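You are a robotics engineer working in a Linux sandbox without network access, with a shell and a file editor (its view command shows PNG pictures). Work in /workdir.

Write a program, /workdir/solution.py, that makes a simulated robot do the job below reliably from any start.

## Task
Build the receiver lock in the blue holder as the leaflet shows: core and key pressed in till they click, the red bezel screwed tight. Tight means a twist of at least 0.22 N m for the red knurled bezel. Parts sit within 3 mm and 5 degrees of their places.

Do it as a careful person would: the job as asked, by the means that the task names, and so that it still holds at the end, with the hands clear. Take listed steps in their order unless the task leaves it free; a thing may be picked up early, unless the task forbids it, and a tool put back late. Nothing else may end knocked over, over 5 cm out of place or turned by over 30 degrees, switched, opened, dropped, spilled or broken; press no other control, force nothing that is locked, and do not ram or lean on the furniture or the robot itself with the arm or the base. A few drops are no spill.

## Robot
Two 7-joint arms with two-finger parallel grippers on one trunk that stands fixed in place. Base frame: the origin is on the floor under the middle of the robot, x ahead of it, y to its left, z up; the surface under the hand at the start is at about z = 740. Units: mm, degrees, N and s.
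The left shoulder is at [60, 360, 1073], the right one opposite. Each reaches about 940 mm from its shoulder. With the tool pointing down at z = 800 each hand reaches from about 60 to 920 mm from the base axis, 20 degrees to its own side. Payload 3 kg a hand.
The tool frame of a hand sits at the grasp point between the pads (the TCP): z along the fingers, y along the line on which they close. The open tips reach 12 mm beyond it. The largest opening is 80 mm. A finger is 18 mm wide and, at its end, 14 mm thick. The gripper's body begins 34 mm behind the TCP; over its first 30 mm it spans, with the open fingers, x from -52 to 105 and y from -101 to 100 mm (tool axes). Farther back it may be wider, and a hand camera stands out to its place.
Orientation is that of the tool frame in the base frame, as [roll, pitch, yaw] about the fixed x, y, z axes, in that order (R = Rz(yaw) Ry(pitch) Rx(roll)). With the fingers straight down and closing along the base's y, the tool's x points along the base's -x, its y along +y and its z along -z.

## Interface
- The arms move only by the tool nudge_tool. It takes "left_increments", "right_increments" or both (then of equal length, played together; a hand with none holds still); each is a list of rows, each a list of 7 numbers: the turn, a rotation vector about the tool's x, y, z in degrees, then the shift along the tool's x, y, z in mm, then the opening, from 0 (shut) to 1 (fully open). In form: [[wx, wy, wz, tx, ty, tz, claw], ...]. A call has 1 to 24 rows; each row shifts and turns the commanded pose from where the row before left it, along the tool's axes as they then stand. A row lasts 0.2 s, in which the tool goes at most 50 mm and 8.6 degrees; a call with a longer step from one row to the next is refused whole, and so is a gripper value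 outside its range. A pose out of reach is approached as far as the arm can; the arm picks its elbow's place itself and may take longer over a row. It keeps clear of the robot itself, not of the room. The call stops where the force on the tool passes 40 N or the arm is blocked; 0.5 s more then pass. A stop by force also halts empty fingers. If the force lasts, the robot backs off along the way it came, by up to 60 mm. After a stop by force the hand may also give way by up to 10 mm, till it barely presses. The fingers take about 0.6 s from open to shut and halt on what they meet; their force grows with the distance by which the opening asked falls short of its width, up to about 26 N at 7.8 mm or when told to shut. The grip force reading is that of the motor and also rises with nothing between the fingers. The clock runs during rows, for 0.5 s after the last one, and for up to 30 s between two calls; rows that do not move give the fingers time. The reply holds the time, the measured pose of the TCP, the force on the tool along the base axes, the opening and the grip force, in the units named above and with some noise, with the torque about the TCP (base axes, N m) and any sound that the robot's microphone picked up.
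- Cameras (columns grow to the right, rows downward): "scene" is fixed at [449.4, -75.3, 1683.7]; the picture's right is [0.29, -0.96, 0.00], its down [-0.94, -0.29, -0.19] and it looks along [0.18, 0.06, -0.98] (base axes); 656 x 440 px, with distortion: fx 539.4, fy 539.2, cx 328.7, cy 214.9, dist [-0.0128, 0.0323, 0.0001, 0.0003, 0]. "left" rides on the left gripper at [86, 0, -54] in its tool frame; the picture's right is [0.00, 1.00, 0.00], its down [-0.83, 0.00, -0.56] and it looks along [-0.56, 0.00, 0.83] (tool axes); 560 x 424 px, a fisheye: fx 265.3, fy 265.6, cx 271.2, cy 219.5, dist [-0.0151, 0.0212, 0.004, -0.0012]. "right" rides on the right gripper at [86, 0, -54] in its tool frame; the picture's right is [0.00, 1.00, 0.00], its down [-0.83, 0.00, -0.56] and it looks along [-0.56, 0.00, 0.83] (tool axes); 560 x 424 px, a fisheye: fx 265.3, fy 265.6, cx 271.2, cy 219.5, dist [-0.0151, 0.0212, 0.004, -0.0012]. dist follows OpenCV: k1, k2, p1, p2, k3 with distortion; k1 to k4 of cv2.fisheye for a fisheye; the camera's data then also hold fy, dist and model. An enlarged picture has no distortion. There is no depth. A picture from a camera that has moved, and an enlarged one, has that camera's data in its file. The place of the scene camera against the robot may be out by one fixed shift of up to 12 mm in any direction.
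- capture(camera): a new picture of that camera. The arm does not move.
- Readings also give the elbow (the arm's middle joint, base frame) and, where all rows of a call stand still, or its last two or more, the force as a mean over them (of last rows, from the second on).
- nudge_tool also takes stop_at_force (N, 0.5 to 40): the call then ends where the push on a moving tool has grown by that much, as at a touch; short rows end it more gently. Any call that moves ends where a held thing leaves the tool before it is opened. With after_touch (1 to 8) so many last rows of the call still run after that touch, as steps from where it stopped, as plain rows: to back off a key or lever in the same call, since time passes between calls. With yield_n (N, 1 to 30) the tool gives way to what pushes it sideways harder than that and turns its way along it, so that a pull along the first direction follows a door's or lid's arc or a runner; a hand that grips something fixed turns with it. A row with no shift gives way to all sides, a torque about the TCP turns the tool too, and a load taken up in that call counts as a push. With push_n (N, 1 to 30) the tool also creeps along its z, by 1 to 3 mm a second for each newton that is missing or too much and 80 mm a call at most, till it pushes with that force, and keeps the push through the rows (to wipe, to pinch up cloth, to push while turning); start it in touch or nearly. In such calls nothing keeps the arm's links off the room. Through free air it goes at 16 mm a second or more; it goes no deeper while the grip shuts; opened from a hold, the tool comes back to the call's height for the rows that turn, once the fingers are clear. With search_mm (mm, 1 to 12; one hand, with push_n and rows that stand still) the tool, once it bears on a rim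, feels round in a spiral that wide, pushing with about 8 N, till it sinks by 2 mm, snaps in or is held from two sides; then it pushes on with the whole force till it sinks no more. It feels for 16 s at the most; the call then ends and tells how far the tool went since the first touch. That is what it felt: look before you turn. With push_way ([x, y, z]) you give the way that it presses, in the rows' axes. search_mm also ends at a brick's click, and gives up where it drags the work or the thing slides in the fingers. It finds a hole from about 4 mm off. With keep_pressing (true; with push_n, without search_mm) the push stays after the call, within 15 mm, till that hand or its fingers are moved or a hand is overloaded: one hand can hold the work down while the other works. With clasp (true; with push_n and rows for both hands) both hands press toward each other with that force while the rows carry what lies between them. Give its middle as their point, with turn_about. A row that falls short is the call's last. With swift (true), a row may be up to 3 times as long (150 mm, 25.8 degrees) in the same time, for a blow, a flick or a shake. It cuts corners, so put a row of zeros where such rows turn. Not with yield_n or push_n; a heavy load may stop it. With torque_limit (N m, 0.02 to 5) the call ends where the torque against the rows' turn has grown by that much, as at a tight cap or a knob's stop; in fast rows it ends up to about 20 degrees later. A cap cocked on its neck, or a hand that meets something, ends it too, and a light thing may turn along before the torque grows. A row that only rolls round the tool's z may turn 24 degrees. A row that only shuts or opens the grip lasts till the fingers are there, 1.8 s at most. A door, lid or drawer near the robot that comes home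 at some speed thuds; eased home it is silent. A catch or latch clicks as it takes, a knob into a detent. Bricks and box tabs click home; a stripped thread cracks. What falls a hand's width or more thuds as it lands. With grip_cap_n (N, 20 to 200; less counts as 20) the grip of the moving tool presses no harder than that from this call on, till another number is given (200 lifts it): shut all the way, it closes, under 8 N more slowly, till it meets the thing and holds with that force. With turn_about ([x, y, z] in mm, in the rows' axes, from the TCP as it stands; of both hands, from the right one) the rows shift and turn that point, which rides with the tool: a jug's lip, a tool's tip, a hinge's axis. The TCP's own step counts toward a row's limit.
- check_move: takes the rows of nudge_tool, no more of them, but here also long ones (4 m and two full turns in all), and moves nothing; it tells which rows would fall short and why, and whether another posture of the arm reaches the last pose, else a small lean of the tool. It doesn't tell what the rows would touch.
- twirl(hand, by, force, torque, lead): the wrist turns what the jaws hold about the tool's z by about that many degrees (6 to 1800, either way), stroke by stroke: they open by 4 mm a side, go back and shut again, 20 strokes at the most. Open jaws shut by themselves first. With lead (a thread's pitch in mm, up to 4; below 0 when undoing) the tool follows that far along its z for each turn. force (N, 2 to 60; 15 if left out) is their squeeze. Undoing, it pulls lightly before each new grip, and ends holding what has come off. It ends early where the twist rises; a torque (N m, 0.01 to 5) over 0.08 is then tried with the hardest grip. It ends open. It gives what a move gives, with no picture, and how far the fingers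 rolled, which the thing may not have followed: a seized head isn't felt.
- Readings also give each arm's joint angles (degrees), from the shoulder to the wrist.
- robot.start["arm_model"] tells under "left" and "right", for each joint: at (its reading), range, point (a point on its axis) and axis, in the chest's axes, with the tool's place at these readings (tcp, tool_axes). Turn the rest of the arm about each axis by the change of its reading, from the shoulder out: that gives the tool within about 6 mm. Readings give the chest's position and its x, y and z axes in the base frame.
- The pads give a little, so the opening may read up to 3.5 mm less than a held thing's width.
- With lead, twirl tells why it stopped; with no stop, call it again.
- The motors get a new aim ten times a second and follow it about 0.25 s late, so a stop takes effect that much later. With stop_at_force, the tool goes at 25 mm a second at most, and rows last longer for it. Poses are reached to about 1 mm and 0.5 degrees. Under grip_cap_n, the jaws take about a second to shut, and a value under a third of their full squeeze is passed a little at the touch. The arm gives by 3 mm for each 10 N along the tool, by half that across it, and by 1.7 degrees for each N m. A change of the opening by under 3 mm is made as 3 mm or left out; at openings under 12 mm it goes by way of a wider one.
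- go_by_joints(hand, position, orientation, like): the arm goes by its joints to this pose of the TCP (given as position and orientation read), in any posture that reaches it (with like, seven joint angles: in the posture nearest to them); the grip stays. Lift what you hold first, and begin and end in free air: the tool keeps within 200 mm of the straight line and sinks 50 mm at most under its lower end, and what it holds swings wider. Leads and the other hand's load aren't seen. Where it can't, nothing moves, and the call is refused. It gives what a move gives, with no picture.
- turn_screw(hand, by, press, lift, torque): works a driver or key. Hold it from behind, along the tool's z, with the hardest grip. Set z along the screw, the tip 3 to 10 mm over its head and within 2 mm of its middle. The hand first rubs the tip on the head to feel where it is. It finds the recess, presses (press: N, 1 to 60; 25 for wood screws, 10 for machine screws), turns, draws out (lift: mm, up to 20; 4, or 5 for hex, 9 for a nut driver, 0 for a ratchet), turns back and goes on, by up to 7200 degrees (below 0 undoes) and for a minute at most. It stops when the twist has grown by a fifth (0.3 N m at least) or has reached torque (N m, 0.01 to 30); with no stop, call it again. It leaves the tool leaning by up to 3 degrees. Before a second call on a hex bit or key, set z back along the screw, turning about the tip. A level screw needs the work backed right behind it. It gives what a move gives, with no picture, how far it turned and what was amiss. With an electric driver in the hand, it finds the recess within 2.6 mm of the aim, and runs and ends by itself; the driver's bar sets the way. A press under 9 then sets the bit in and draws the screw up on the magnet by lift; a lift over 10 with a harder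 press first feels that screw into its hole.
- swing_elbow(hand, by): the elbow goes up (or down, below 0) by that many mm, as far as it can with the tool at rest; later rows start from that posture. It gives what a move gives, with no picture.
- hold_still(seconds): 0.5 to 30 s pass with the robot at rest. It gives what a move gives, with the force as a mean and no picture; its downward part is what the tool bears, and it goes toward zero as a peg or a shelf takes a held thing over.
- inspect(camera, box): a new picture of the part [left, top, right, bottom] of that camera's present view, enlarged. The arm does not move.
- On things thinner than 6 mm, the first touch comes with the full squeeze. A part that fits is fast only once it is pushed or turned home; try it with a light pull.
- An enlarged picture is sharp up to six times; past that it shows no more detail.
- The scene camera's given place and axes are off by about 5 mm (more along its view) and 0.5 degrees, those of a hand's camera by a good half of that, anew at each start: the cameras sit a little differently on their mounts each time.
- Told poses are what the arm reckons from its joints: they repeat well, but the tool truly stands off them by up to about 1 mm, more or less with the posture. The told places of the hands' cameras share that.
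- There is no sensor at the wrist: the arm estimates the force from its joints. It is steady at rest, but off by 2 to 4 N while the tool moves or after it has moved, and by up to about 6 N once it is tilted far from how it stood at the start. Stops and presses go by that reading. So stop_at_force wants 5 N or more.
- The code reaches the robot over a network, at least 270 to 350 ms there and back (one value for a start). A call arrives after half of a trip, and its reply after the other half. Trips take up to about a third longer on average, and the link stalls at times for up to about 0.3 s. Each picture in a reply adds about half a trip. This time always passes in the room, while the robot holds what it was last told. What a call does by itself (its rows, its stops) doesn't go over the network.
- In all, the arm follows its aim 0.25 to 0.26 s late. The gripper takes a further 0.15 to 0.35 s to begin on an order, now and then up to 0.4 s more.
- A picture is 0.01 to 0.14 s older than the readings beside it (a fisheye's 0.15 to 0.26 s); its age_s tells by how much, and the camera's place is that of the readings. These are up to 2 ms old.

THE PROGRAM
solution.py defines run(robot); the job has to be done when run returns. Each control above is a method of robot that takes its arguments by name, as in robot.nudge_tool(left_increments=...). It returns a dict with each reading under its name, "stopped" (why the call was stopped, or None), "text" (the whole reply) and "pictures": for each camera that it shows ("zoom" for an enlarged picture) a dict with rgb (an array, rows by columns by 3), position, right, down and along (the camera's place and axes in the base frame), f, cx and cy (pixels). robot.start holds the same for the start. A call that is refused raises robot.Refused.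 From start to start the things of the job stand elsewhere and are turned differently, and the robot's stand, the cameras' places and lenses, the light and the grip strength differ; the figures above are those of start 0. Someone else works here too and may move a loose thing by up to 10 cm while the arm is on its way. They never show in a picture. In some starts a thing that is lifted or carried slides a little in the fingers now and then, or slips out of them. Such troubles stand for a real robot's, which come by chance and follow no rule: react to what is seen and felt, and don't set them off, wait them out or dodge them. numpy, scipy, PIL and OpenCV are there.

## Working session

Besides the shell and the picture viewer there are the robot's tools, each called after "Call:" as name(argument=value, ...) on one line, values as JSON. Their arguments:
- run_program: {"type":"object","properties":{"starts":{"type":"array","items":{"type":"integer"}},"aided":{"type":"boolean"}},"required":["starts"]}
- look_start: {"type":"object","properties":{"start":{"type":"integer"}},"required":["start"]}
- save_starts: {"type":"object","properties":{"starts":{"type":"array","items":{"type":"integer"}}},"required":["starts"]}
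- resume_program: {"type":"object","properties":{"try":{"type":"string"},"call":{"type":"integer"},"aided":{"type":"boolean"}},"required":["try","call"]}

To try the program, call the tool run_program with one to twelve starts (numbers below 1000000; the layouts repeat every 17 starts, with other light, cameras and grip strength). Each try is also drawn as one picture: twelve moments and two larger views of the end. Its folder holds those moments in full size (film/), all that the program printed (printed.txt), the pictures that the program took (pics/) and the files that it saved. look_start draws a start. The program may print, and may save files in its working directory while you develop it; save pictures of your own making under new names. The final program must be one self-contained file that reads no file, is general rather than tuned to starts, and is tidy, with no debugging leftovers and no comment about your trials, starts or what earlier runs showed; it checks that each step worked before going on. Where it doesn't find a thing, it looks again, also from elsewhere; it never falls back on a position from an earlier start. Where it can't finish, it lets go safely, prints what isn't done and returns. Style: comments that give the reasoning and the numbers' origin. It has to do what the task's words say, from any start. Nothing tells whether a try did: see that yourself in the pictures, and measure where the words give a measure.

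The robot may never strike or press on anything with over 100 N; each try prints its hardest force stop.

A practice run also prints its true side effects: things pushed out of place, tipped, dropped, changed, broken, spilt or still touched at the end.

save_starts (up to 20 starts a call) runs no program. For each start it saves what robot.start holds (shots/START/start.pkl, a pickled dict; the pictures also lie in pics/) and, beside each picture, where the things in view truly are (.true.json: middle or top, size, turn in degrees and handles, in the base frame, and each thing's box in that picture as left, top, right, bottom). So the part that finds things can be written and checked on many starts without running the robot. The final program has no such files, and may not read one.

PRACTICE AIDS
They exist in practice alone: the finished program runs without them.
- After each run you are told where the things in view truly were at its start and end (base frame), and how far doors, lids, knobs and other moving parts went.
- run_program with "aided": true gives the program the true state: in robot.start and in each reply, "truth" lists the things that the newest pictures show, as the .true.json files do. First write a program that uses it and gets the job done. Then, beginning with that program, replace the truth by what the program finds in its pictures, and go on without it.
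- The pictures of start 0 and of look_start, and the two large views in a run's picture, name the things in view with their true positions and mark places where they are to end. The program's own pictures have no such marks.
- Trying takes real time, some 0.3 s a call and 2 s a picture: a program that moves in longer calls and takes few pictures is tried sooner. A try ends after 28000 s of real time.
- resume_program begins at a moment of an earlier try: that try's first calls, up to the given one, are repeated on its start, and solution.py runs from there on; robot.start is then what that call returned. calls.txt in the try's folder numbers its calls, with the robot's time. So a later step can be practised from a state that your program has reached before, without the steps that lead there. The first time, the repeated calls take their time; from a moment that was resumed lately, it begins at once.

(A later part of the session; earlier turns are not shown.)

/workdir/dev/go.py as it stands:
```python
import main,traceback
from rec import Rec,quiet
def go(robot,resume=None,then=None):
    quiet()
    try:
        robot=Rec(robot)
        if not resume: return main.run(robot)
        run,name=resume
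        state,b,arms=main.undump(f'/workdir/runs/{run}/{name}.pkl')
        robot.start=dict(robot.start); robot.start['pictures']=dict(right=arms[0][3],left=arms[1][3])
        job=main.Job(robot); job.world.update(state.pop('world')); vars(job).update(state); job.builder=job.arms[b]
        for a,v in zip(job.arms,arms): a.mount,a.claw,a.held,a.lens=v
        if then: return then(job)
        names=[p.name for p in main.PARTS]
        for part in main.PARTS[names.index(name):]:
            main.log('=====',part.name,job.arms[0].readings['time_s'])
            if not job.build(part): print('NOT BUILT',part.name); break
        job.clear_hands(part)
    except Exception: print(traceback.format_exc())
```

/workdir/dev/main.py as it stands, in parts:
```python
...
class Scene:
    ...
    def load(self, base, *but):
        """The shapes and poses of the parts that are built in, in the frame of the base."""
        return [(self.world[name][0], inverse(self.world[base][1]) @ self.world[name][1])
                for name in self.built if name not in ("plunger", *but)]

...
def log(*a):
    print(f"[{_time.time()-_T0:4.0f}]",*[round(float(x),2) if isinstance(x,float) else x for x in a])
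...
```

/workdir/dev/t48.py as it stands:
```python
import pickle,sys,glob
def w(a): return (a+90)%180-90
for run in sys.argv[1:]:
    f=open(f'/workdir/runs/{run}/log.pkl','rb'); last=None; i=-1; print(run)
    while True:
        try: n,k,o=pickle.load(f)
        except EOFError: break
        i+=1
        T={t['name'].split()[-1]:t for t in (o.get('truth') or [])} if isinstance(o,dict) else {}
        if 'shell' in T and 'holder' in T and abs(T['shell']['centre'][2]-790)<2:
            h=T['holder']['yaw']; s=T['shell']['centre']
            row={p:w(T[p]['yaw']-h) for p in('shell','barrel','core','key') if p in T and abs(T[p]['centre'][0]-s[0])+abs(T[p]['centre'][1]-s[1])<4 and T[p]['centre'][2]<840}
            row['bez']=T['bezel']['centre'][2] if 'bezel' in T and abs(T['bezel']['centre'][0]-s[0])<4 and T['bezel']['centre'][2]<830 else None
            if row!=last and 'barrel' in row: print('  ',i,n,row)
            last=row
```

Call:
run_program(starts=[82,83,84,85,86,87], aided=true)

```text
start 82: the program ran to its end; ended at 1276 s after 558 calls; force stops 0; side effects: none; picture: runs/036_start82/film.png
truly, at the start (base frame, mm): blue lock holder middle [781.0, -32.0, 756.0], turned 96.0 degrees; chrome lock shell middle [782.0, 335.0, 779.0], turned -90.0 degrees; long steel pin middle [850.0, 262.0, 765.0], turned 1.0 degrees; dark plunger middle [865.0, 142.0, 759.0], turned 161.0 degrees; brass barrel middle [690.0, 137.0, 762.0], turned -140.0 degrees; rubber boot middle [730.0, 387.0, 758.0], turned 32.0 degrees; black faced core middle [744.0, 161.0, 758.0], turned -63.0 degrees; red knurled bezel middle [686.0, 278.0, 756.0], turned 50.0 degrees; orange key middle [708.0, 180.0, 775.0], turned -90.0 degrees; receiver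 parts board middle [772.0, 255.0, 752.0], turned -90.0 degrees
truly, at the end (base frame, mm): blue lock holder middle [781.0, -32.0, 756.0], turned 96.0 degrees; chrome lock shell middle [787.0, -89.0, 790.0], turned -83.0 degrees; long steel pin middle [781.0, -36.0, 771.0], turned 6.0 degrees; rubber boot middle [787.0, -89.0, 797.0], turned -37.0 degrees; black faced core middle [787.0, -89.0, 814.0], turned 94.0 degrees; red knurled bezel middle [787.0, -89.0, 817.0], turned -30.0 degrees; orange key middle [787.0, -89.0, 832.0], turned -86.0 degrees; green t-shirt middle [713.0, -547.0, 781.0], its own corners (two of the hem, then the upper outer ends) [[844.0, -548.0, 743.0], [697.0, -571.0, 742.0], [810.0, -442.0, 741.0], [798.0, -613.0, 741.0]], the middle of its top edge [583.0, -521.0, 748.0], 13% lying open

start 83: the program ran to its end; ended at 1100 s after 479 calls; force stops 0; side effects: none; picture: runs/036_start83/film.png
truly, at the start (base frame, mm): blue lock holder middle [613.0, -129.0, 756.0], turned 78.0 degrees; chrome lock shell middle [694.0, 110.0, 779.0], turned 79.0 degrees; long steel pin middle [743.0, 162.0, 765.0], turned 3.0 degrees; dark plunger middle [675.0, 220.0, 759.0], turned 31.0 degrees; brass barrel middle [608.0, 290.0, 750.0], turned -3.0 degrees; rubber boot middle [543.0, 212.0, 758.0], turned -1.0 degrees; black faced core middle [646.0, 63.0, 758.0], turned 48.0 degrees; red knurled bezel middle [583.0, 128.0, 756.0], turned -157.0 degrees; orange key middle [601.0, 80.0, 775.0], turned -90.0 degrees; receiver parts board middle [665.0, 155.0, 752.0], turned -90.0 degrees
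truly, at the end (base frame, mm): blue lock holder middle [613.0, -129.0, 756.0], turned 78.0 degrees; chrome lock shell middle [601.0, -185.0, 790.0], turned 79.0 degrees; long steel pin middle [612.0, -134.0, 771.0], turned 166.0 degrees; dark plunger middle [601.0, -185.0, 784.0], turned -4.0 degrees; brass barrel middle [601.0, -185.0, 807.0], turned -103.0 degrees; rubber boot middle [601.0, -186.0, 797.0], turned 51.0 degrees; black faced core middle [601.0, -185.0, 814.0], turned -103.0 degrees; red knurled bezel middle [601.0, -185.0, 817.0], turned 157.0 degrees; orange key middle [601.0, -185.0, 833.0], turned -102.0 degrees; green t-shirt middle [613.0, -647.0, 781.0], its own corners (two of the hem, then the upper outer ends) [[744.0, -648.0, 743.0], [597.0, -671.0, 742.0], [709.0, -542.0, 741.0], [698.0, -714.0, 741.0]], the middle of its top edge [482.0, -621.0, 748.0], 13% lying open

start 84: the program ran to its end; ended at 1062 s after 472 calls; force stops 0; side effects: none; picture: runs/036_start84/film.png
truly, at the start (base frame, mm): blue lock holder middle [681.0, -27.0, 756.0], turned -140.0 degrees; chrome lock shell middle [696.0, 371.0, 779.0], turned 89.0 degrees; long steel pin middle [793.0, 270.0, 765.0], turned 5.0 degrees; dark plunger middle [679.0, 144.0, 759.0], turned 98.0 degrees; brass barrel middle [632.0, 405.0, 750.0], turned -174.0 degrees; rubber boot middle [690.0, 231.0, 762.0], turned -46.0 degrees; black faced core middle [650.0, 117.0, 748.0], turned -47.0 degrees; red knurled bezel middle [790.0, 167.0, 756.0], turned -127.0 degrees; orange key middle [657.0, 179.0, 775.0], turned -86.0 degrees
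truly, at the end (base frame, mm): blue lock holder middle [681.0, -27.0, 756.0], turned -140.0 degrees; chrome lock shell middle [725.0, 9.0, 790.0], turned 40.0 degrees; long steel pin middle [684.0, -25.0, 771.0], turned -52.0 degrees; brass barrel middle [725.0, 8.0, 807.0], turned 38.0 degrees; rubber boot middle [725.0, 9.0, 797.0], turned -59.0 degrees; black faced core middle [725.0, 8.0, 814.0], turned 36.0 degrees; red knurled bezel middle [725.0, 9.0, 817.0], turned -160.0 degrees; orange key middle [725.0, 8.0, 833.0], turned -142.0 degrees; green t-shirt middle [663.0, -547.0, 781.0], its own corners (two of the hem, then the upper outer ends) [[794.0, -548.0, 743.0], [647.0, -571.0, 742.0], [760.0, -442.0, 741.0], [748.0, -613.0, 741.0]], the middle of its top edge [533.0, -521.0, 748.0], 13% lying open

start 85: the program ran to its end; ended at 943 s after 400 calls; force stops 0; side effects: none; picture: runs/036_start85/film.png
truly, at the start (base frame, mm): blue lock holder middle [632.0, -125.0, 756.0], turned -170.0 degrees; chrome lock shell middle [692.0, 272.0, 779.0], turned -14.0 degrees; long steel pin middle [725.0, 163.0, 765.0], turned -5.0 degrees; dark plunger middle [779.0, 163.0, 750.0], turned -93.0 degrees; brass barrel middle [635.0, 104.0, 762.0], turned -9.0 degrees; rubber boot middle [603.0, 270.0, 762.0], turned -8.0 degrees; black faced core middle [609.0, 67.0, 758.0], turned -22.0 degrees; red knurled bezel middle [582.0, 164.0, 756.0], turned -95.0 degrees; orange key middle [577.0, 94.0, 775.0], turned -95.0 degrees; receiver parts board middle [647.0, 163.0, 752.0], turned -95.0 degrees; receiver lock leaflet middle [910.0, -45.0, 873.0], turned -90.0 degrees
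truly, at the end (base frame, mm): blue lock holder middle [632.0, -125.0, 756.0], turned -170.0 degrees; chrome lock shell middle [689.0, -115.0, 790.0], turned 10.0 degrees; long steel pin middle [636.0, -124.0, 771.0], turned -82.0 degrees; dark plunger middle [689.0, -115.0, 784.0], turned 169.0 degrees; brass barrel middle [689.0, -115.0, 807.0], turned 9.0 degrees; rubber boot middle [688.0, -115.0, 797.0], turned -36.0 degrees; black faced core middle [689.0, -115.0, 814.0], turned -174.0 degrees; red knurled bezel middle [689.0, -115.0, 817.0], turned -141.0 degrees; orange key middle [690.0, -115.0, 833.0], turned -173.0 degrees; green t-shirt middle [613.0, -647.0, 781.0], its own corners (two of the hem, then the upper outer ends) [[744.0, -648.0, 743.0], [597.0, -671.0, 742.0], [710.0, -542.0, 741.0], [698.0, -713.0, 741.0]], the middle of its top edge [483.0, -621.0, 748.0], 13% lying open

start 86: the program ran to its end; ended at 1102 s after 471 calls; force stops 0; side effects: none; picture: runs/036_start86/film.png
truly, at the start (base frame, mm): blue lock holder middle [700.0, -174.0, 756.0], turned 11.0 degrees; chrome lock shell middle [687.0, 294.0, 775.0], turned -112.0 degrees; long steel pin middle [789.0, 170.0, 765.0], turned 8.0 degrees; dark plunger middle [731.0, 300.0, 750.0], turned 9.0 degrees; brass barrel middle [743.0, 44.0, 762.0], turned -165.0 degrees; rubber boot middle [689.0, 217.0, 762.0], turned 47.0 degrees; black faced core middle [748.0, 191.0, 758.0], turned -103.0 degrees; red knurled bezel middle [636.0, 145.0, 756.0], turned -177.0 degrees; orange key middle [658.0, 73.0, 775.0], turned -84.0 degrees; receiver parts board middle [713.0, 154.0, 752.0], turned -84.0 degrees; receiver lock leaflet middle [955.0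, -63.0, 873.0], turned -92.0 degrees
truly, at the end (base frame, mm): blue lock holder middle [700.0, -174.0, 756.0], turned 11.0 degrees; chrome lock shell middle [643.0, -184.0, 790.0], turned -169.0 degrees; long steel pin middle [695.0, -174.0, 771.0], turned -79.0 degrees; dark plunger middle [643.0, -184.0, 784.0], turned 156.0 degrees; brass barrel middle [644.0, -184.0, 807.0], turned -171.0 degrees; rubber boot middle [643.0, -184.0, 797.0], turned -47.0 degrees; black faced core middle [644.0, -184.0, 814.0], turned -173.0 degrees; red knurled bezel middle [643.0, -184.0, 817.0], turned 124.0 degrees; orange key middle [644.0, -184.0, 833.0], turned -171.0 degrees; green t-shirt middle [663.0, -647.0, 781.0], its own corners (two of the hem, then the upper outer ends) [[794.0, -648.0, 743.0], [647.0, -671.0, 742.0], [759.0, -542.0, 741.0], [748.0, -714.0, 741.0]], the middle of its top edge [532.0, -621.0, 748.0], 13% lying open

start 87: the program ran to its end; ended at 1198 s after 526 calls; force stops 0; side effects: none; picture: runs/036_start87/film.png
truly, at the start (base frame, mm): blue lock holder middle [740.0, -118.0, 756.0], turned 90.0 degrees; chrome lock shell middle [624.0, 258.0, 779.0], turned 102.0 degrees; long steel pin middle [793.0, 262.0, 765.0], turned 2.0 degrees; dark plunger middle [854.0, 203.0, 750.0], turned 88.0 degrees; brass barrel middle [856.0, 287.0, 750.0], turned 3.0 degrees; rubber boot middle [662.0, 384.0, 759.0], turned 111.0 degrees; black faced core middle [630.0, 128.0, 754.0], turned -73.0 degrees; red knurled bezel middle [777.0, 380.0, 755.0], turned 125.0 degrees; orange key middle [651.0, 180.0, 775.0], turned -90.0 degrees; receiver parts board middle [715.0, 255.0, 752.0], turned -90.0 degrees
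truly, at the end (base frame, mm): blue lock holder middle [740.0, -118.0, 756.0], turned 90.0 degrees; chrome lock shell middle [740.0, -175.0, 790.0], turned 90.0 degrees; long steel pin middle [740.0, -122.0, 771.0], turned 0.0 degrees; rubber boot middle [740.0, -175.0, 797.0], turned -139.0 degrees; black faced core middle [740.0, -175.0, 814.0], turned 89.0 degrees; red knurled bezel middle [740.0, -175.0, 817.0], turned 60.0 degrees; orange key middle [740.0, -174.0, 833.0], turned -89.0 degrees; green t-shirt middle [663.0, -547.0, 781.0], its own corners (two of the hem, then the upper outer ends) [[794.0, -548.0, 743.0], [647.0, -571.0, 742.0], [759.0, -442.0, 741.0], [748.0, -614.0, 741.0]], the middle of its top edge [532.0, -521.0, 748.0], 13% lying open
```

```bash
cd /workdir; for s in 82 83 84 85 86 87; do echo == $s; grep -E "keyway|straightened|twirl |TROUBLE|^[a-z]+: " runs/036_start$s/out.txt | cut -c1-330; done; python3 dev/t48.py 036_start8{2,3,4,5,6,7}
```

```text
== 82
pin: the pin has slid
[ 415] TROUBLE [([779.0, -3.0, 824.0], 94, -1.0)]
core: stopped (left hand): the held thing left the tool; the commanded pose is now the measured one
[ 829] TROUBLE [([582.0, -80.0, 748.0], 81, -164.0)]
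core: the core has slid
[ 989] TROUBLE [([787.0, -87.0, 879.0], 3, -81.0)]
boot: stopped in row 1 (left hand): the held thing left the tool; the commanded pose is now the measured one
[1109] TROUBLE [([730.0, 387.0, 760.0], 21, 29.0)]
boot: stopped in row 3 (left hand): the held thing left the tool; the commanded pose is now the measured one
[1131] TROUBLE [([533.0, 2.0, 753.0], 0, -40.0)]
[1412] keyway 0.56 -0.08 [('holder', [([781.0, -32.0, 756.0], 0, 96.0)]), ('shell', [([787.0, -90.0, 790.0], 0, -84.0)]), ('core', [([787.0, -89.0, 814.0], 0, 97.0)]), ('bezel', [([787.0, -90.0, 821.0], 0, -8.0)])]
[1508] twirl 0.15 700.0 5 [0.6 1.9 0.5] 54.6
[1574] call twirl right 1106.5 None the twist at the wrist rose to the torque asked for
[1574] twirl 0.15 332.0 4 [-1.1  0.5  1.1] 54.6
[1610] call twirl right 1123.4 None the twist at the wrist rose to the torque asked for
[1610] twirl 0.33 47.0 2 [-0.5  2.2  0.8] 54.7
[1616] keyway 0.63 -4.3 [('holder', [([781.0, -32.0, 756.0], 0, 96.0)]), ('shell', [([787.0, -89.0, 790.0], 0, -83.0)]), ('core', [([787.0, -89.0, 814.0], 0, 92.0)]), ('bezel', [([787.0, -89.0, 817.0], 0, -32.0)])]
[1637] straightened -4.3 35.2 [-0.2  0.1  0.3]
[1645] keyway 0.64 -3.32 [('holder', [([781.0, -32.0, 756.0], 0, 96.0)]), ('shell', [([787.0, -89.0, 790.0], 0, -83.0)]), ('core', [([787.0, -89.0, 814.0], 0, 93.0)]), ('bezel', [([787.0, -89.0, 817.0], 0, -31.0)])]
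[1666] straightened -3.32 35.4 [0.8 0.8 1.5]
[1674] keyway 0.64 -1.58 [('holder', [([781.0, -32.0, 756.0], 0, 96.0)]), ('shell', [([787.0, -89.0, 790.0], 0, -82.0)]), ('core', [([787.0, -89.0, 814.0], 0, 95.0)]), ('bezel', [([787.0, -89.0, 817.0], 0, -29.0)])]
== 83
pin: the pin has slid
[ 394] TROUBLE [([618.0, -103.0, 823.0], 94, -104.0)]
[1132] keyway 0.56 -1.98 [('holder', [([613.0, -129.0, 756.0], 0, 78.0)]), ('shell', [([600.0, -186.0, 790.0], 0, 78.0)]), ('core', [([600.0, -186.0, 814.0], 0, -104.0)]), ('bezel', [([600.0, -186.0, 821.0], 0, 180.0)])]
[1240] twirl 0.15 700.0 5 [ 1.8 -0.1  0.5] 53.4
[1330] call twirl left 888.0 None the twist at the wrist rose to the torque asked for
[1330] twirl 0.15 358.0 4 [ 0.7 -1.7  2.5] 53.4
[1360] call twirl left 901.9 None the twist at the wrist rose to the torque asked for
[1360] twirl 0.33 12.0 2 [ 0.9 -2.5 -0.2] 53.4
[1370] keyway 0.66 -6.44 [('holder', [([613.0, -129.0, 756.0], 0, 78.0)]), ('shell', [([601.0, -186.0, 790.0], 0, 79.0)]), ('core', [([600.0, -185.0, 814.0], 0, -107.0)]), ('bezel', [([601.0, -186.0, 817.0], 0, 153.0)])]
[1392] straightened -6.44 35.4 [ 2.  -2.1 -0.1]
[1400] keyway 0.66 -2.7 [('holder', [([613.0, -129.0, 756.0], 0, 78.0)]), ('shell', [([601.0, -186.0, 790.0], 0, 80.0)]), ('core', [([600.0, -186.0, 814.0], 0, -104.0)]), ('bezel', [([601.0, -186.0, 817.0], 0, 156.0)])]
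[1421] straightened -2.7 35.0 [ 1.1 -1.6  0. ]
[1429] keyway 0.65 -3.04 [('holder', [([613.0, -129.0, 756.0], 0, 78.0)]), ('shell', [([601.0, -186.0, 790.0], 0, 79.0)]), ('core', [([600.0, -186.0, 814.0], 0, -105.0)]), ('bezel', [([601.0, -186.0, 817.0], 0, 156.0)])]
[1456] straightened -3.04 34.7 [-0.3  0.3  0. ]
[1464] keyway 0.65 -2.27 [('holder', [([613.0, -129.0, 756.0], 0, 78.0)]), ('shell', [([601.0, -186.0, 790.0], 0, 80.0)]), ('core', [([600.0, -186.0, 814.0], 0, -104.0)]), ('bezel', [([601.0, -186.0, 817.0], 0, 157.0)])]
[1488] straightened -2.27 35.0 [ 0.2 -0.8 -0.9]
[1496] keyway 0.66 -1.21 [('holder', [([613.0, -129.0, 756.0], 0, 78.0)]), ('shell', [([601.0, -186.0, 790.0], 0, 79.0)]), ('core', [([600.0, -186.0, 814.0], 0, -103.0)]), ('bezel', [([601.0, -186.0, 817.0], 0, 158.0)])]
== 84
core: stopped (right hand): the held thing left the tool; the commanded pose is now the measured one
[ 792] TROUBLE [([540.0, -135.0, 749.0], 81, 149.0)]
[1198] keyway 0.52 -0.37 [('holder', [([681.0, -27.0, 756.0], 0, -140.0)]), ('shell', [([725.0, 10.0, 790.0], 0, 40.0)]), ('core', [([726.0, 10.0, 814.0], 0, 39.0)]), ('bezel', [([725.0, 10.0, 821.0], 0, -138.0)])]
[1295] twirl 0.15 700.0 5 [ 0.1  0.7 -1.1] 54.5
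[1369] call twirl left 910.2 None the twist at the wrist rose to the torque asked for
[1369] twirl 0.15 363.0 4 [-1.   1.1 -0.5] 54.5
[1402] call twirl left 925.5 None the twist at the wrist rose to the torque asked for
[1402] twirl 0.33 32.0 2 [-0.9  1.3  0. ] 54.5
[1410] keyway 0.59 -5.58 [('holder', [([681.0, -27.0, 756.0], 0, -140.0)]), ('shell', [([725.0, 9.0, 790.0], 0, 39.0)]), ('core', [([725.0, 9.0, 814.0], 0, 33.0)]), ('bezel', [([725.0, 9.0, 817.0], 0, -163.0)])]
[1432] straightened -5.58 35.4 [-0.8  1.6 -0.1]
[1440] keyway 0.58 -3.78 [('holder', [([681.0, -27.0, 756.0], 0, -140.0)]), ('shell', [([725.0, 9.0, 790.0], 0, 41.0)]), ('core', [([725.0, 9.0, 814.0], 0, 36.0)]), ('bezel', [([725.0, 9.0, 817.0], 0, -160.0)])]
[1462] straightened -3.78 35.1 [-1.4  2.2 -1.1]
[1470] keyway 0.59 -2.06 [('holder', [([681.0, -27.0, 756.0], 0, -140.0)]), ('shell', [([725.0, 9.0, 790.0], 0, 41.0)]), ('core', [([725.0, 9.0, 814.0], 0, 37.0)]), ('bezel', [([725.0, 9.0, 817.0], 0, -159.0)])]
== 85
[1050] keyway 0.43 1.19 [('holder', [([632.0, -125.0, 756.0], 0, -170.0)]), ('shell', [([688.0, -116.0, 790.0], 0, 10.0)]), ('core', [([688.0, -115.0, 814.0], 0, -169.0)]), ('bezel', [([688.0, -116.0, 821.0], 0, -113.0)])]
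[1157] twirl 0.15 700.0 5 [ 0.2 -1.7  0.6] 54.3
[1238] call twirl right 807.3 None the twist at the wrist rose to the torque asked for
[1238] twirl 0.15 357.0 5 [ 0.6 -1.7  2.4] 53.7
[1268] call twirl right 820.9 None the twist at the wrist rose to the torque asked for
[1268] twirl 0.33 11.0 2 [ 0.1 -0.1  1.8] 53.7
[1275] keyway 0.57 -2.71 [('holder', [([632.0, -125.0, 756.0], 0, -170.0)]), ('shell', [([689.0, -116.0, 790.0], 0, 11.0)]), ('core', [([689.0, -116.0, 814.0], 0, -174.0)]), ('bezel', [([689.0, -116.0, 817.0], 0, -141.0)])]
[1298] straightened -2.71 35.1 [-0.6 -0.3  2. ]
[1306] keyway 0.57 -2.05 [('holder', [([632.0, -125.0, 756.0], 0, -170.0)]), ('shell', [([689.0, -116.0, 790.0], 0, 11.0)]), ('core', [([689.0, -115.0, 814.0], 0, -174.0)]), ('bezel', [([689.0, -116.0, 817.0], 0, -140.0)])]
== 86
[1133] keyway 0.43 0.41 [('holder', [([700.0, -174.0, 756.0], 0, 11.0)]), ('shell', [([643.0, -184.0, 790.0], 0, -169.0)]), ('core', [([642.0, -184.0, 814.0], 0, -169.0)]), ('bezel', [([643.0, -184.0, 821.0], 0, 161.0)])]
[1257] twirl 0.15 700.0 6 [ 0.1 -0.9  0.4] 53.5
[1344] call twirl right 879.5 None the twist at the wrist rose to the torque asked for
[1344] twirl 0.15 366.0 5 [-1.2 -0.2 -0.1] 53.5
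[1388] twirl 0.33 80.0 3 [-1.2 -0.9  0.5] 52.9
[1414] call twirl right 910.0 None the twist at the wrist rose to the torque asked for
[1414] twirl 0.28 2.0 2 [-0.7 -0.9  1.2] 52.7
[1421] keyway 0.65 -5.94 [('holder', [([700.0, -174.0, 756.0], 0, 11.0)]), ('shell', [([643.0, -184.0, 790.0], 0, -169.0)]), ('core', [([643.0, -185.0, 814.0], 0, -175.0)]), ('bezel', [([643.0, -184.0, 817.0], 0, 122.0)])]
[1442] straightened -5.94 35.3 [ 0.2 -1.1  0.9]
[1451] keyway 0.67 -4.92 [('holder', [([700.0, -174.0, 756.0], 0, 11.0)]), ('shell', [([643.0, -184.0, 790.0], 0, -168.0)]), ('core', [([643.0, -184.0, 814.0], 0, -174.0)]), ('bezel', [([643.0, -184.0, 817.0], 0, 123.0)])]
[1471] straightened -4.92 35.3 [0.5 0.1 0. ]
[1479] keyway 0.66 -3.88 [('holder', [([700.0, -174.0, 756.0], 0, 11.0)]), ('shell', [([643.0, -184.0, 790.0], 0, -168.0)]), ('core', [([643.0, -184.0, 814.0], 0, -173.0)]), ('bezel', [([643.0, -184.0, 817.0], 0, 123.0)])]
[1498] straightened -3.88 35.1 [-0.2 -1.3  1. ]
[1506] keyway 0.64 -3.57 [('holder', [([700.0, -174.0, 756.0], 0, 11.0)]), ('shell', [([643.0, -184.0, 790.0], 0, -168.0)]), ('core', [([643.0, -184.0, 814.0], 0, -173.0)]), ('bezel', [([643.0, -184.0, 817.0], 0, 124.0)])]
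[1525] straightened -3.57 35.3 [-0.6 -0.5  1.9]
[1532] keyway 0.66 -3.13 [('holder', [([700.0, -174.0, 756.0], 0, 11.0)]), ('shell', [([643.0, -184.0, 790.0], 0, -168.0)]), ('core', [([643.0, -184.0, 814.0], 0, -172.0)]), ('bezel', [([643.0, -184.0, 817.0], 0, 124.0)])]
== 87
boot: the boot isn't as it was
[ 934] TROUBLE [([701.0, 431.0, 753.0], 0, -109.0)]
boot: the boot isn't where it was
[ 950] TROUBLE [([701.0, 431.0, 753.0], 0, -109.0)]
[1309] keyway 0.51 0.1 [('holder', [([740.0, -118.0, 756.0], 0, 90.0)]), ('shell', [([740.0, -176.0, 790.0], 0, 90.0)]), ('core', [([740.0, -176.0, 814.0], 0, 90.0)]), ('bezel', [([740.0, -176.0, 821.0], 0, 81.0)])]
[1410] twirl 0.15 700.0 5 [ 0.9 -0.1  1. ] 54.5
[1482] call twirl right 1026.3 None the twist at the wrist rose to the torque asked for
[1482] twirl 0.15 363.0 4 [0. 1. 2.] 54.5
[1515] call twirl right 1043.1 None the twist at the wrist rose to the torque asked for
[1515] twirl 0.33 48.0 2 [1.6 1.9 1.4] 54.1
[1521] keyway 0.52 -4.13 [('holder', [([740.0, -118.0, 756.0], 0, 90.0)]), ('shell', [([740.0, -175.0, 790.0], 0, 91.0)]), ('core', [([740.0, -175.0, 814.0], 0, 86.0)]), ('bezel', [([740.0, -175.0, 817.0], 0, 58.0)])]
[1542] straightened -4.13 35.3 [0.7 2.3 2. ]
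[1550] keyway 0.55 -3.43 [('holder', [([740.0, -118.0, 756.0], 0, 90.0)]), ('shell', [([740.0, -175.0, 790.0], 0, 91.0)]), ('core', [([740.0, -175.0, 814.0], 0, 87.0)]), ('bezel', [([740.0, -175.0, 817.0], 0, 59.0)])]
[1571] straightened -3.43 35.3 [ 0.1 -0.5  1.1]
[1579] keyway 0.53 -0.04 [('holder', [([740.0, -118.0, 756.0], 0, 90.0)]), ('shell', [([740.0, -175.0, 790.0], 0, 92.0)]), ('core', [([740.0, -175.0, 814.0], 0, 90.0)]), ('bezel', [([740.0, -175.0, 817.0], 0, 62.0)])]
036_start82
   221 nudge_tool {'shell': 0.0, 'barrel': 1.0, 'bez': None}
   223 nudge_tool {'shell': 0.0, 'barrel': 0.0, 'bez': None}
   226 nudge_tool {'shell': 0.0, 'barrel': 1.0, 'bez': None}
   319 nudge_tool {'shell': 0.0, 'barrel': 1.0, 'core': 0.0, 'bez': None}
   462 nudge_tool {'shell': 0.0, 'barrel': 1.0, 'core': 1.0, 'bez': 822.0}
   463 nudge_tool {'shell': 0.0, 'barrel': 1.0, 'core': 1.0, 'bez': 821.0}
   478 twirl {'shell': -1.0, 'barrel': -1.0, 'core': -1.0, 'bez': 818.0}
   479 twirl {'shell': 0.0, 'barrel': -1.0, 'core': -4.0, 'bez': 817.0}
   480 twirl {'shell': 1.0, 'barrel': -1.0, 'core': -4.0, 'bez': 817.0}
   494 nudge_tool {'shell': 1.0, 'barrel': -1.0, 'core': -3.0, 'bez': 817.0}
   508 nudge_tool {'shell': 2.0, 'barrel': 0.0, 'core': -1.0, 'bez': 817.0}
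   542 nudge_tool {'shell': 2.0, 'barrel': 0.0, 'core': -2.0, 'key': -2.0, 'bez': 817.0}
   545 nudge_tool {'shell': 1.0, 'barrel': 0.0, 'core': -2.0, 'key': -2.0, 'bez': 817.0}
   548 nudge_tool {'shell': 1.0, 'barrel': -1.0, 'core': -2.0, 'key': -2.0, 'bez': 817.0}
036_start83
   194 nudge_tool {'shell': 0.0, 'barrel': 0.0, 'bez': None}
   198 nudge_tool {'shell': 0.0, 'barrel': -1.0, 'bez': None}
   276 nudge_tool {'shell': 0.0, 'barrel': -1.0, 'core': -2.0, 'bez': None}
   359 nudge_tool {'shell': 0.0, 'barrel': -1.0, 'core': -2.0, 'bez': 822.0}
   360 nudge_tool {'shell': 0.0, 'barrel': -1.0, 'core': -2.0, 'bez': 821.0}
   374 twirl {'shell': -2.0, 'barrel': -2.0, 'core': -3.0, 'bez': 818.0}
   375 twirl {'shell': 1.0, 'barrel': -1.0, 'core': -4.0, 'bez': 817.0}
   376 twirl {'shell': 1.0, 'barrel': -2.0, 'core': -5.0, 'bez': 817.0}
   391 nudge_tool {'shell': 2.0, 'barrel': -1.0, 'core': -2.0, 'bez': 817.0}
   404 nudge_tool {'shell': 1.0, 'barrel': -1.0, 'core': -2.0, 'bez': 817.0}
   405 nudge_tool {'shell': 1.0, 'barrel': -1.0, 'core': -3.0, 'bez': 817.0}
   418 nudge_tool {'shell': 1.0, 'barrel': -2.0, 'core': -3.0, 'bez': 817.0}
   419 nudge_tool {'shell': 2.0, 'barrel': -1.0, 'core': -2.0, 'bez': 817.0}
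   432 nudge_tool {'shell': 1.0, 'barrel': -1.0, 'core': -2.0, 'bez': 817.0}
   433 nudge_tool {'shell': 1.0, 'barrel': -1.0, 'core': -1.0, 'bez': 817.0}
   466 nudge_tool {'shell': 1.0, 'barrel': -1.0, 'core': -1.0, 'key': 0.0, 'bez': 817.0}
036_start84
   187 nudge_tool {'shell': 0.0, 'barrel': 0.0, 'bez': None}
   191 nudge_tool {'shell': 0.0, 'barrel': -1.0, 'bez': None}
   302 nudge_tool {'shell': 0.0, 'barrel': -1.0, 'core': -1.0, 'bez': None}
   381 nudge_tool {'shell': 0.0, 'barrel': -1.0, 'core': -1.0, 'bez': 822.0}
   382 nudge_tool {'shell': 0.0, 'barrel': -1.0, 'core': -1.0, 'bez': 821.0}
   396 twirl {'shell': -1.0, 'barrel': -2.0, 'core': -2.0, 'bez': 818.0}
   397 twirl {'shell': 1.0, 'barrel': 0.0, 'core': -3.0, 'bez': 817.0}
   398 twirl {'shell': -1.0, 'barrel': -3.0, 'core': -7.0, 'bez': 817.0}
   412 nudge_tool {'shell': 1.0, 'barrel': -2.0, 'core': -4.0, 'bez': 817.0}
   425 nudge_tool {'shell': 1.0, 'barrel': -1.0, 'core': -4.0, 'bez': 817.0}
   426 nudge_tool {'shell': 1.0, 'barrel': -1.0, 'core': -3.0, 'bez': 817.0}
   458 nudge_tool {'shell': 0.0, 'barrel': -2.0, 'core': -4.0, 'key': -2.0, 'bez': 817.0}
036_start85
   185 nudge_tool {'shell': 0.0, 'barrel': 0.0, 'bez': None}
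   189 nudge_tool {'shell': 0.0, 'barrel': 1.0, 'bez': None}
   242 nudge_tool {'shell': 0.0, 'barrel': 1.0, 'core': 2.0, 'bez': None}
   243 nudge_tool {'shell': 0.0, 'barrel': 0.0, 'core': 2.0, 'bez': None}
   249 nudge_tool {'shell': 0.0, 'barrel': 0.0, 'core': 1.0, 'bez': None}
   323 nudge_tool {'shell': 0.0, 'barrel': 0.0, 'core': 1.0, 'bez': 822.0}
   324 nudge_tool {'shell': 0.0, 'barrel': 0.0, 'core': 1.0, 'bez': 821.0}
   338 twirl {'shell': -2.0, 'barrel': -2.0, 'core': -1.0, 'bez': 818.0}
   339 twirl {'shell': 1.0, 'barrel': 1.0, 'core': -3.0, 'bez': 817.0}
   340 twirl {'shell': 1.0, 'barrel': -1.0, 'core': -4.0, 'bez': 817.0}
   354 nudge_tool {'shell': 1.0, 'barrel': 0.0, 'core': -4.0, 'bez': 817.0}
   389 nudge_tool {'shell': 1.0, 'barrel': -1.0, 'core': -4.0, 'key': -3.0, 'bez': 817.0}
   394 nudge_tool {'shell': 0.0, 'barrel': -1.0, 'core': -4.0, 'key': -3.0, 'bez': 817.0}
036_start86
   197 nudge_tool {'shell': 0.0, 'barrel': 0.0, 'bez': None}
   271 nudge_tool {'shell': 0.0, 'barrel': 0.0, 'core': 0.0, 'bez': None}
   350 nudge_tool {'shell': 0.0, 'barrel': 0.0, 'core': 0.0, 'bez': 821.0}
   366 twirl {'shell': -2.0, 'barrel': -2.0, 'core': -2.0, 'bez': 818.0}
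   367 twirl {'shell': 1.0, 'barrel': 0.0, 'core': -2.0, 'bez': 817.0}
   368 twirl {'shell': -1.0, 'barrel': -3.0, 'core': -7.0, 'bez': 817.0}
   369 twirl {'shell': 0.0, 'barrel': -3.0, 'core': -6.0, 'bez': 817.0}
   382 nudge_tool {'shell': 0.0, 'barrel': -2.0, 'core': -6.0, 'bez': 817.0}
   383 nudge_tool {'shell': 1.0, 'barrel': -2.0, 'core': -5.0, 'bez': 817.0}
   397 nudge_tool {'shell': 1.0, 'barrel': -1.0, 'core': -4.0, 'bez': 817.0}
   425 nudge_tool {'shell': 1.0, 'barrel': -1.0, 'core': -3.0, 'bez': 817.0}
   461 nudge_tool {'shell': 1.0, 'barrel': -1.0, 'core': -4.0, 'key': -2.0, 'bez': 817.0}
   466 nudge_tool {'shell': 1.0, 'barrel': -2.0, 'core': -4.0, 'key': -2.0, 'bez': 817.0}
   467 nudge_tool {'shell': 0.0, 'barrel': -2.0, 'core': -4.0, 'key': -2.0, 'bez': 817.0}
036_start87
   211 nudge_tool {'shell': 0.0, 'barrel': 0.0, 'bez': None}
   264 nudge_tool {'shell': 0.0, 'barrel': 0.0, 'core': 0.0, 'bez': None}
   360 inspect {'shell': 0.0, 'barrel': 0.0, 'core': 0.0, 'bez': None}
   421 inspect {'shell': 0.0, 'barrel': 0.0, 'core': 0.0, 'bez': None}
   429 nudge_tool {'shell': 0.0, 'barrel': 0.0, 'core': 0.0, 'bez': 821.0}
```

```bash
cd /workdir/dev; cat > t53.py <<'E'
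import pickle,sys,numpy as np
def w(a): return (a+90)%180-90
for run in sys.argv[1:]:
    f=open(f'/workdir/runs/{run}/log.pkl','rb'); i=-1; print(run); prev=None
    while True:
        try: n,k,o=pickle.load(f)
        except EOFError: break
        i+=1
        if n=='nudge_tool' and 'torque_limit' in k:
            side='left' if 'left_increments' in k else 'right'
            rows=np.array(k[side+'_increments'])
            T={t['name'].split()[-1]:t for t in (o.get('truth') or [])}
            P={t['name'].split()[-1]:t for t in (prev.get('truth') or [])}
            print(' ',i,'cmd',rows[:,2].sum().round(1),'tool',round(o[side+'_orientation'][2]-prev[side+'_orientation'][2],1),'torque',prev[side+'_ft_torque'],o[side+'_ft_torque'],'grip',o[side+'_grip_force'],o['stopped'],{p:(P[p]['yaw'],T[p]['yaw']) for p in ('shell','core','bezel') if p in T and p in P})
        prev=o
E
python3 t53.py 036_start8{2,3,4,5,6,7}; cat x8.py
```

```text
036_start82
  494 cmd -5.2 tool 1.0 torque [0.03, -0.09, 0.07] [0.01, -0.05, 0.11] grip 30.6 stopped in row 4 (right hand): the torque grew by the amount asked; the commanded pose is now the measured one {'shell': (-83.0, -83.0), 'core': (92.0, 93.0), 'bezel': (-32.0, -31.0)}
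  508 cmd -4.0 tool 1.8 torque [-0.1, -0.03, 0.22] [-0.05, 0.11, 0.22] grip 30.7 stopped in row 5 (right hand): the torque grew by the amount asked; the commanded pose is now the measured one {'shell': (-83.0, -82.0), 'core': (93.0, 95.0), 'bezel': (-31.0, -29.0)}
036_start83
  391 cmd -7.7 tool 3.1 torque [0.13, 0.33, 0.06] [0.22, 0.28, -0.05] grip 32.9 stopped in row 4 (left hand): the torque grew by the amount asked; the commanded pose is now the measured one {'shell': (79.0, 80.0), 'core': (-107.0, -104.0), 'bezel': (153.0, 156.0)}
  405 cmd -3.2 tool 0.1 torque [0.03, 0.13, -0.16] [0.16, 0.19, -0.13] grip 32.9 stopped in row 3 (left hand): the torque grew by the amount asked; the commanded pose is now the measured one {'shell': (79.0, 79.0), 'core': (-104.0, -105.0), 'bezel': (156.0, 156.0)}
  419 cmd -3.7 tool 3.0 torque [-0.02, 0.07, -0.07] [-0.16, -0.05, -0.14] grip 32.8 stopped in row 6 (left hand): the torque grew by the amount asked; the commanded pose is now the measured one {'shell': (79.0, 80.0), 'core': (-105.0, -104.0), 'bezel': (156.0, 157.0)}
  433 cmd -2.7 tool 2.1 torque [0.13, 0.31, -0.01] [0.12, 0.09, -0.03] grip 33.2 stopped in row 7 (left hand): the torque grew by the amount asked; the commanded pose is now the measured one {'shell': (79.0, 79.0), 'core': (-104.0, -103.0), 'bezel': (156.0, 158.0)}
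036_start84
  412 cmd -6.7 tool 2.5 torque [-0.32, -0.2, 0.02] [-0.12, -0.14, 0.0] grip 26.0 stopped in row 5 (left hand): the torque grew by the amount asked; the commanded pose is now the measured one {'shell': (39.0, 41.0), 'core': (33.0, 36.0), 'bezel': (-163.0, -160.0)}
  426 cmd -4.5 tool 1.4 torque [-0.2, -0.13, 0.08] [-0.31, -0.14, -0.14] grip 26.2 stopped in row 4 (left hand): the torque grew by the amount asked; the commanded pose is now the measured one {'shell': (41.0, 41.0), 'core': (36.0, 37.0), 'bezel': (-160.0, -159.0)}
036_start85
  354 cmd -3.3 tool 1.3 torque [0.01, 0.12, 0.17] [-0.01, 0.17, 0.19] grip 33.1 stopped in row 5 (right hand): the torque grew by the amount asked; the commanded pose is now the measured one {'shell': (11.0, 11.0), 'core': (-174.0, -174.0), 'bezel': (-141.0, -140.0)}
036_start86
  383 cmd -7.1 tool 1.3 torque [0.19, 0.08, 0.14] [0.38, 0.13, 0.15] grip 27.1 stopped in row 3 (right hand): the torque grew by the amount asked; the commanded pose is now the measured one {'shell': (-169.0, -168.0), 'core': (-175.0, -174.0), 'bezel': (122.0, 123.0)}
  397 cmd -5.9 tool 0.9 torque [0.32, -0.09, 0.02] [0.36, -0.15, -0.1] grip 27.0 stopped in row 3 (right hand): the torque grew by the amount asked; the commanded pose is now the measured one {'shell': (-168.0, -168.0), 'core': (-174.0, -173.0), 'bezel': (123.0, 123.0)}
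  411 cmd -4.7 tool 0.4 torque [0.32, -0.09, -0.33] [0.15, 0.05, -0.47] grip 27.3 stopped in row 3 (right hand): the torque grew by the amount asked; the commanded pose is now the measured one {'shell': (-168.0, -168.0), 'core': (-173.0, -173.0), 'bezel': (123.0, 124.0)}
  425 cmd -4.3 tool 0.7 torque [0.49, -0.02, -0.05] [0.21, -0.07, -0.15] grip 26.8 stopped in row 3 (right hand): the torque grew by the amount asked; the commanded pose is now the measured one {'shell': (-168.0, -168.0), 'core': (-173.0, -172.0), 'bezel': (124.0, 124.0)}
036_start87
  461 cmd -5.0 tool 1.0 torque [-0.05, -0.03, -0.06] [-0.3, 0.08, -0.09] grip 38.2 stopped in row 3 (right hand): the torque grew by the amount asked; the commanded pose is now the measured one {'shell': (91.0, 91.0), 'core': (86.0, 87.0), 'bezel': (58.0, 59.0)}
  475 cmd -4.1 tool 3.1 torque [0.08, 0.23, 0.06] [0.16, 0.2, 0.05] grip 37.5 stopped in row 6 (right hand): the torque grew by the amount asked; the commanded pose is now the measured one {'shell': (91.0, 92.0), 'core': (87.0, 90.0), 'bezel': (59.0, 62.0)}
"""turn the tight bezel back and forth; what does it take, and what follows?"""
import main,sys
from main import *
from go import go as _go
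def state(r):
    T={t['name'].split()[-1]:t for t in r['truth']}
    return {p:T[p]['yaw'] for p in('holder','shell','barrel','core','boot','bezel') if p in T}
def then(job):
    part=PARTS[6]; axis=job.home(part)
    arm,start=job.stand_over([axis@grip_pose(part.hold[0],part.hold[1],roll,0) for roll in range(0,360,20)],46)
    arm.sneak(start,Z,20,13,8,3.5,0); arm.set_opening(0); p0=arm.pose
    def torque(): return np.mean([arm.call('hold_still',seconds=0.5)[arm.side+'_ft_torque'][2] for _ in range(12)])
    log('T0',torque(),arm.opening,arm.squeeze,state(arm.call('capture',camera=arm.side)))
    for step in [2]*14+[-2]*17:
        goal=about(axis[:3,3],turn(Z,step))@arm.pose
        r=arm.nudge(arm.rows_along([goal])+arm.still(2))
        log('turned',turn_of(arm.pose@inverse(p0))[2],torque(),r.get('heard'),state(r))
    arm.let_go(); log('T1',state(arm.call('capture',camera=arm.side)))
def go(robot,run): _go(robot,resume=(run,'key'),then=then)
```

```bash
cd /workdir/dev; ls ../runs | grep -E "^03[45]"; grep -hE "T0|turned|T1" ../runs/035*/out.txt | cut -c1-220; cat > t54.py <<'E'
import pickle,sys,glob,numpy as np
def w(a): return (a+180)%360-180
for run in sorted(sum([glob.glob('/workdir/runs/'+p) for p in sys.argv[1:]],[])):
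    try: f=open(f'{run}/log.pkl','rb')
    except OSError: continue
    first=None; prev=None; out=[]
    while True:
        try: n,k,o=pickle.load(f)
        except EOFError: break
        if not isinstance(o,dict): continue
        T={t['name'].split()[-1]:t for t in (o.get('truth') or [])}
        rel=T['bezel']['yaw']-T['core']['yaw'] if 'bezel' in T and 'core' in T else None
        if n=='twirl' and rel is not None:
            if first is None: first=prev
            if first is not None: out.append((round(k['torque'],2),o['fingers rolled'],'stop' if o['stopped'] else '-',w(first-rel)))
        if rel is not None: prev=rel
        for s in ('left','right'):
            if o.get(s+'_grip_force',0)>20: g=o[s+'_grip_force']
    if out: print(run[14:],g,out)
E
python3 t54.py '02[2378]_*' '036_*'
```

```text
034_start51
035_start51
[  64] T0 -0.09 35.1 28.8 {'holder': -170.0, 'shell': 10.0, 'core': -176.0, 'boot': -32.0, 'bezel': -161.0}
[ 118] turned 1.9 -0.23 None {'holder': -170.0, 'shell': 11.0, 'core': -174.0, 'boot': -31.0, 'bezel': -159.0}
[ 164] turned 3.8 -0.25 None {'holder': -170.0, 'shell': 11.0, 'core': -174.0, 'boot': -31.0, 'bezel': -159.0}
[ 213] turned 5.9 -0.16 None {'holder': -170.0, 'shell': 11.0, 'core': -172.0, 'boot': -31.0, 'bezel': -157.0}
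[ 264] turned 7.5 -0.3 None {'holder': -170.0, 'shell': 11.0, 'core': -172.0, 'boot': -31.0, 'bezel': -156.0}
[ 313] turned 9.6 -0.26 None {'holder': -170.0, 'shell': 11.0, 'core': -171.0, 'boot': -31.0, 'bezel': -156.0}
[ 362] turned 11.7 -0.27 None {'holder': -170.0, 'shell': 11.0, 'core': -171.0, 'boot': -31.0, 'bezel': -155.0}
[ 412] turned 13.5 -0.28 None {'holder': -170.0, 'shell': 11.0, 'core': -171.0, 'boot': -31.0, 'bezel': -155.0}
[ 464] turned 15.9 -0.15 None {'holder': -170.0, 'shell': 11.0, 'core': -170.0, 'boot': -31.0, 'bezel': -155.0}
[ 516] turned 18.0 -0.2 None {'holder': -170.0, 'shell': 11.0, 'core': -169.0, 'boot': -31.0, 'bezel': -153.0}
[ 569] turned 20.0 -0.1 None {'holder': -170.0, 'shell': 11.0, 'core': -167.0, 'boot': -31.0, 'bezel': -151.0}
[ 621] turned 22.0 -0.22 None {'holder': -170.0, 'shell': 11.0, 'core': -167.0, 'boot': -31.0, 'bezel': -151.0}
[ 672] turned 24.0 -0.32 None {'holder': -170.0, 'shell': 11.0, 'core': -167.0, 'boot': -31.0, 'bezel': -150.0}
[ 724] turned 26.0 -0.19 None {'holder': -170.0, 'shell': 11.0, 'core': -167.0, 'boot': -31.0, 'bezel': -150.0}
[ 779] turned 28.0 -0.1 None {'holder': -170.0, 'shell': 11.0, 'core': -167.0, 'boot': -31.0, 'bezel': -150.0}
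[ 831] turned 26.3 -0.15 None {'holder': -170.0, 'shell': 9.0, 'core': -169.0, 'boot': -33.0, 'bezel': -153.0}
[ 881] turned 24.8 -0.02 None {'holder': -170.0, 'shell': 8.0, 'core': -170.0, 'boot': -34.0, 'bezel': -154.0}
[ 931] turned 22.9 -0.18 None {'holder': -170.0, 'shell': 8.0, 'core': -171.0, 'boot': -34.0, 'bezel': -155.0}
[ 980] turned 21.0 0.02 None {'holder': -170.0, 'shell': 8.0, 'core': -171.0, 'boot': -34.0, 'bezel': -155.0}
[1033] turned 18.5 -0.04 None {'holder': -170.0, 'shell': 8.0, 'core': -172.0, 'boot': -34.0, 'bezel': -157.0}
[1085] turned 16.7 -0.04 None {'holder': -170.0, 'shell': 8.0, 'core': -172.0, 'boot': -34.0, 'bezel': -157.0}
[1140] turned 14.2 -0.14 None {'holder': -170.0, 'shell': 8.0, 'core': -174.0, 'boot': -34.0, 'bezel': -159.0}
[1193] turned 12.2 -0.11 None {'holder': -170.0, 'shell': 8.0, 'core': -176.0, 'boot': -34.0, 'bezel': -161.0}
[1248] turned 10.2 -0.15 None {'holder': -170.0, 'shell': 8.0, 'core': -177.0, 'boot': -34.0, 'bezel': -162.0}
[1299] turned 8.6 0.04 None {'holder': -170.0, 'shell': 8.0, 'core': -178.0, 'boot': -34.0, 'bezel': -163.0}
[1346] turned 6.8 0.19 None {'holder': -170.0, 'shell': 8.0, 'core': -178.0, 'boot': -34.0, 'bezel': -163.0}
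[1397] turned 4.3 -0.0 None {'holder': -170.0, 'shell': 8.0, 'core': -178.0, 'boot': -34.0, 'bezel': -164.0}
[1446] turned 2.3 -0.13 None {'holder': -170.0, 'shell': 8.0, 'core': -178.0, 'boot': -34.0, 'bezel': -164.0}
[1494] turned 0.6 0.08 None {'holder': -170.0, 'shell': 8.0, 'core': -178.0, 'boot': -34.0, 'bezel': -164.0}
[1543] turned -1.4 -0.05 None {'holder': -170.0, 'shell': 8.0, 'core': -178.0, 'boot': -34.0, 'bezel': -164.0}
[1592] turned -3.5 -0.06 None {'holder': -170.0, 'shell': 8.0, 'core': -178.0, 'boot': -34.0, 'bezel': -164.0}
[1641] turned -5.9 -0.27 None {'holder': -170.0, 'shell': 8.0, 'core': -178.0, 'boot': -34.0, 'bezel': -164.0}
[1645] T1 {'holder': -170.0, 'shell': 8.0, 'core': -178.0, 'boot': -34.0, 'bezel': -164.0}
022_start10 28.1 [(0.3, 900.0, '-', 176.0), (0.3, 187.0, 'stop', 36.0)]
022_start11 43.3 [(0.3, 900.0, '-', 178.0), (0.3, 172.0, 'stop', 17.0)]
022_start13 26.2 [(0.3, 900.0, '-', -180.0), (0.3, 252.0, 'stop', 32.0)]
022_start15 33.0 [(0.3, 900.0, '-', 178.0), (0.3, 182.0, 'stop', 19.0)]
022_start2 28.8 [(0.3, 900.0, '-', -179.0), (0.3, 172.0, 'stop', 17.0)]
022_start3 36.4 [(0.3, 900.0, '-', 179.0), (0.3, 175.0, 'stop', 18.0)]
022_start6 39.0 [(0.3, 900.0, '-', 178.0), (0.3, 223.0, 'stop', 72.0)]
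022_start9 21.4 [(0.3, 900.0, '-', 179.0), (0.3, 207.0, 'stop', 23.0)]
023_start17 21.4 [(0.3, 900.0, '-', 178.0), (0.3, 182.0, 'stop', 23.0)]
023_start18 33.4 [(0.3, 900.0, '-', 178.0), (0.3, 185.0, 'stop', 37.0)]
023_start21 41.0 [(0.3, 900.0, '-', 177.0), (0.3, 180.0, 'stop', 22.0)]
023_start22 35.3 [(0.3, 900.0, '-', 177.0), (0.3, 216.0, 'stop', 18.0)]
023_start24 44.0 [(0.3, 900.0, '-', -179.0), (0.3, 165.0, 'stop', 20.0)]
023_start25 41.2 [(0.3, 900.0, '-', 179.0), (0.3, 204.0, 'stop', 15.0)]
023_start33 42.9 [(0.3, 900.0, '-', 173.0), (0.3, 183.0, 'stop', 17.0)]
027_start47 33.8 [(0.15, 700.0, '-', -28.0), (0.15, 372.0, 'stop', 32.0), (0.33, 12.0, 'stop', 50.0)]
027_start50 24.5 [(0.15, 700.0, '-', -21.0), (0.15, 383.0, 'stop', 4.0), (0.33, 11.0, 'stop', 23.0)]
027_start51 28.7 [(0.15, 700.0, '-', -23.0), (0.15, 358.0, 'stop', -4.0), (0.33, 29.0, 'stop', 33.0)]
027_start52 26.3 [(0.15, 700.0, '-', -22.0), (0.15, 366.0, 'stop', -1.0), (0.33, 12.0, 'stop', 23.0)]
027_start55 26.0 [(0.15, 700.0, '-', -23.0), (0.15, 355.0, 'stop', 3.0), (0.33, 21.0, 'stop', 21.0)]
027_start56 41.1 [(0.15, 700.0, '-', -20.0), (0.15, 357.0, 'stop', 1.0), (0.33, 18.0, 'stop', 32.0)]
027_start58 21.7 [(0.15, 700.0, '-', -19.0), (0.15, 432.0, 'stop', 60.0), (0.33, 11.0, 'stop', 82.0)]
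027_start59 24.8 [(0.15, 700.0, '-', -31.0), (0.15, 356.0, 'stop', 1.0), (0.33, 11.0, 'stop', 21.0)]
028_start53 23.6 [(0.15, 700.0, '-', -25.0), (0.15, 354.0, 'stop', 8.0), (0.33, 12.0, 'stop', 27.0)]
028_start54 38.1 [(0.15, 700.0, '-', -22.0), (0.15, 352.0, 'stop', 0.0), (0.33, 11.0, 'stop', 18.0)]
028_start57 25.3 [(0.15, 700.0, '-', -20.0), (0.15, 380.0, 'stop', 5.0), (0.33, 11.0, 'stop', 25.0)]
028_start60 25.1 [(0.15, 700.0, '-', -22.0), (0.15, 340.0, 'stop', 2.0), (0.33, 32.0, 'stop', 23.0)]
028_start61 43.9 [(0.15, 700.0, '-', -23.0), (0.15, 354.0, 'stop', 5.0), (0.33, 18.0, 'stop', 22.0)]
028_start63 28.9 [(0.15, 700.0, '-', -21.0), (0.15, 376.0, 'stop', 4.0), (0.33, 12.0, 'stop', 21.0)]
028_start64 28.2 [(0.15, 700.0, '-', -24.0), (0.15, 356.0, 'stop', -1.0), (0.33, 12.0, 'stop', 20.0)]
036_start82 31.4 [(0.15, 700.0, '-', -22.0), (0.15, 332.0, 'stop', -1.0), (0.33, 47.0, 'stop', 19.0)]
036_start83 32.9 [(0.15, 700.0, '-', -20.0), (0.15, 358.0, 'stop', 4.0), (0.33, 12.0, 'stop', 24.0)]
036_start84 26.4 [(0.15, 700.0, '-', -21.0), (0.15, 363.0, 'stop', 2.0), (0.33, 32.0, 'stop', 19.0)]
036_start85 33.4 [(0.15, 700.0, '-', -22.0), (0.15, 357.0, 'stop', 1.0), (0.33, 11.0, 'stop', 23.0)]
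036_start86 27.1 [(0.15, 700.0, '-', -22.0), (0.15, 366.0, 'stop', -1.0), (0.33, 80.0, '-', 28.0), (0.28, 2.0, 'stop', 33.0)]
036_start87 38.8 [(0.15, 700.0, '-', -21.0), (0.15, 363.0, 'stop', 0.0), (0.33, 48.0, 'stop', 19.0)]
```

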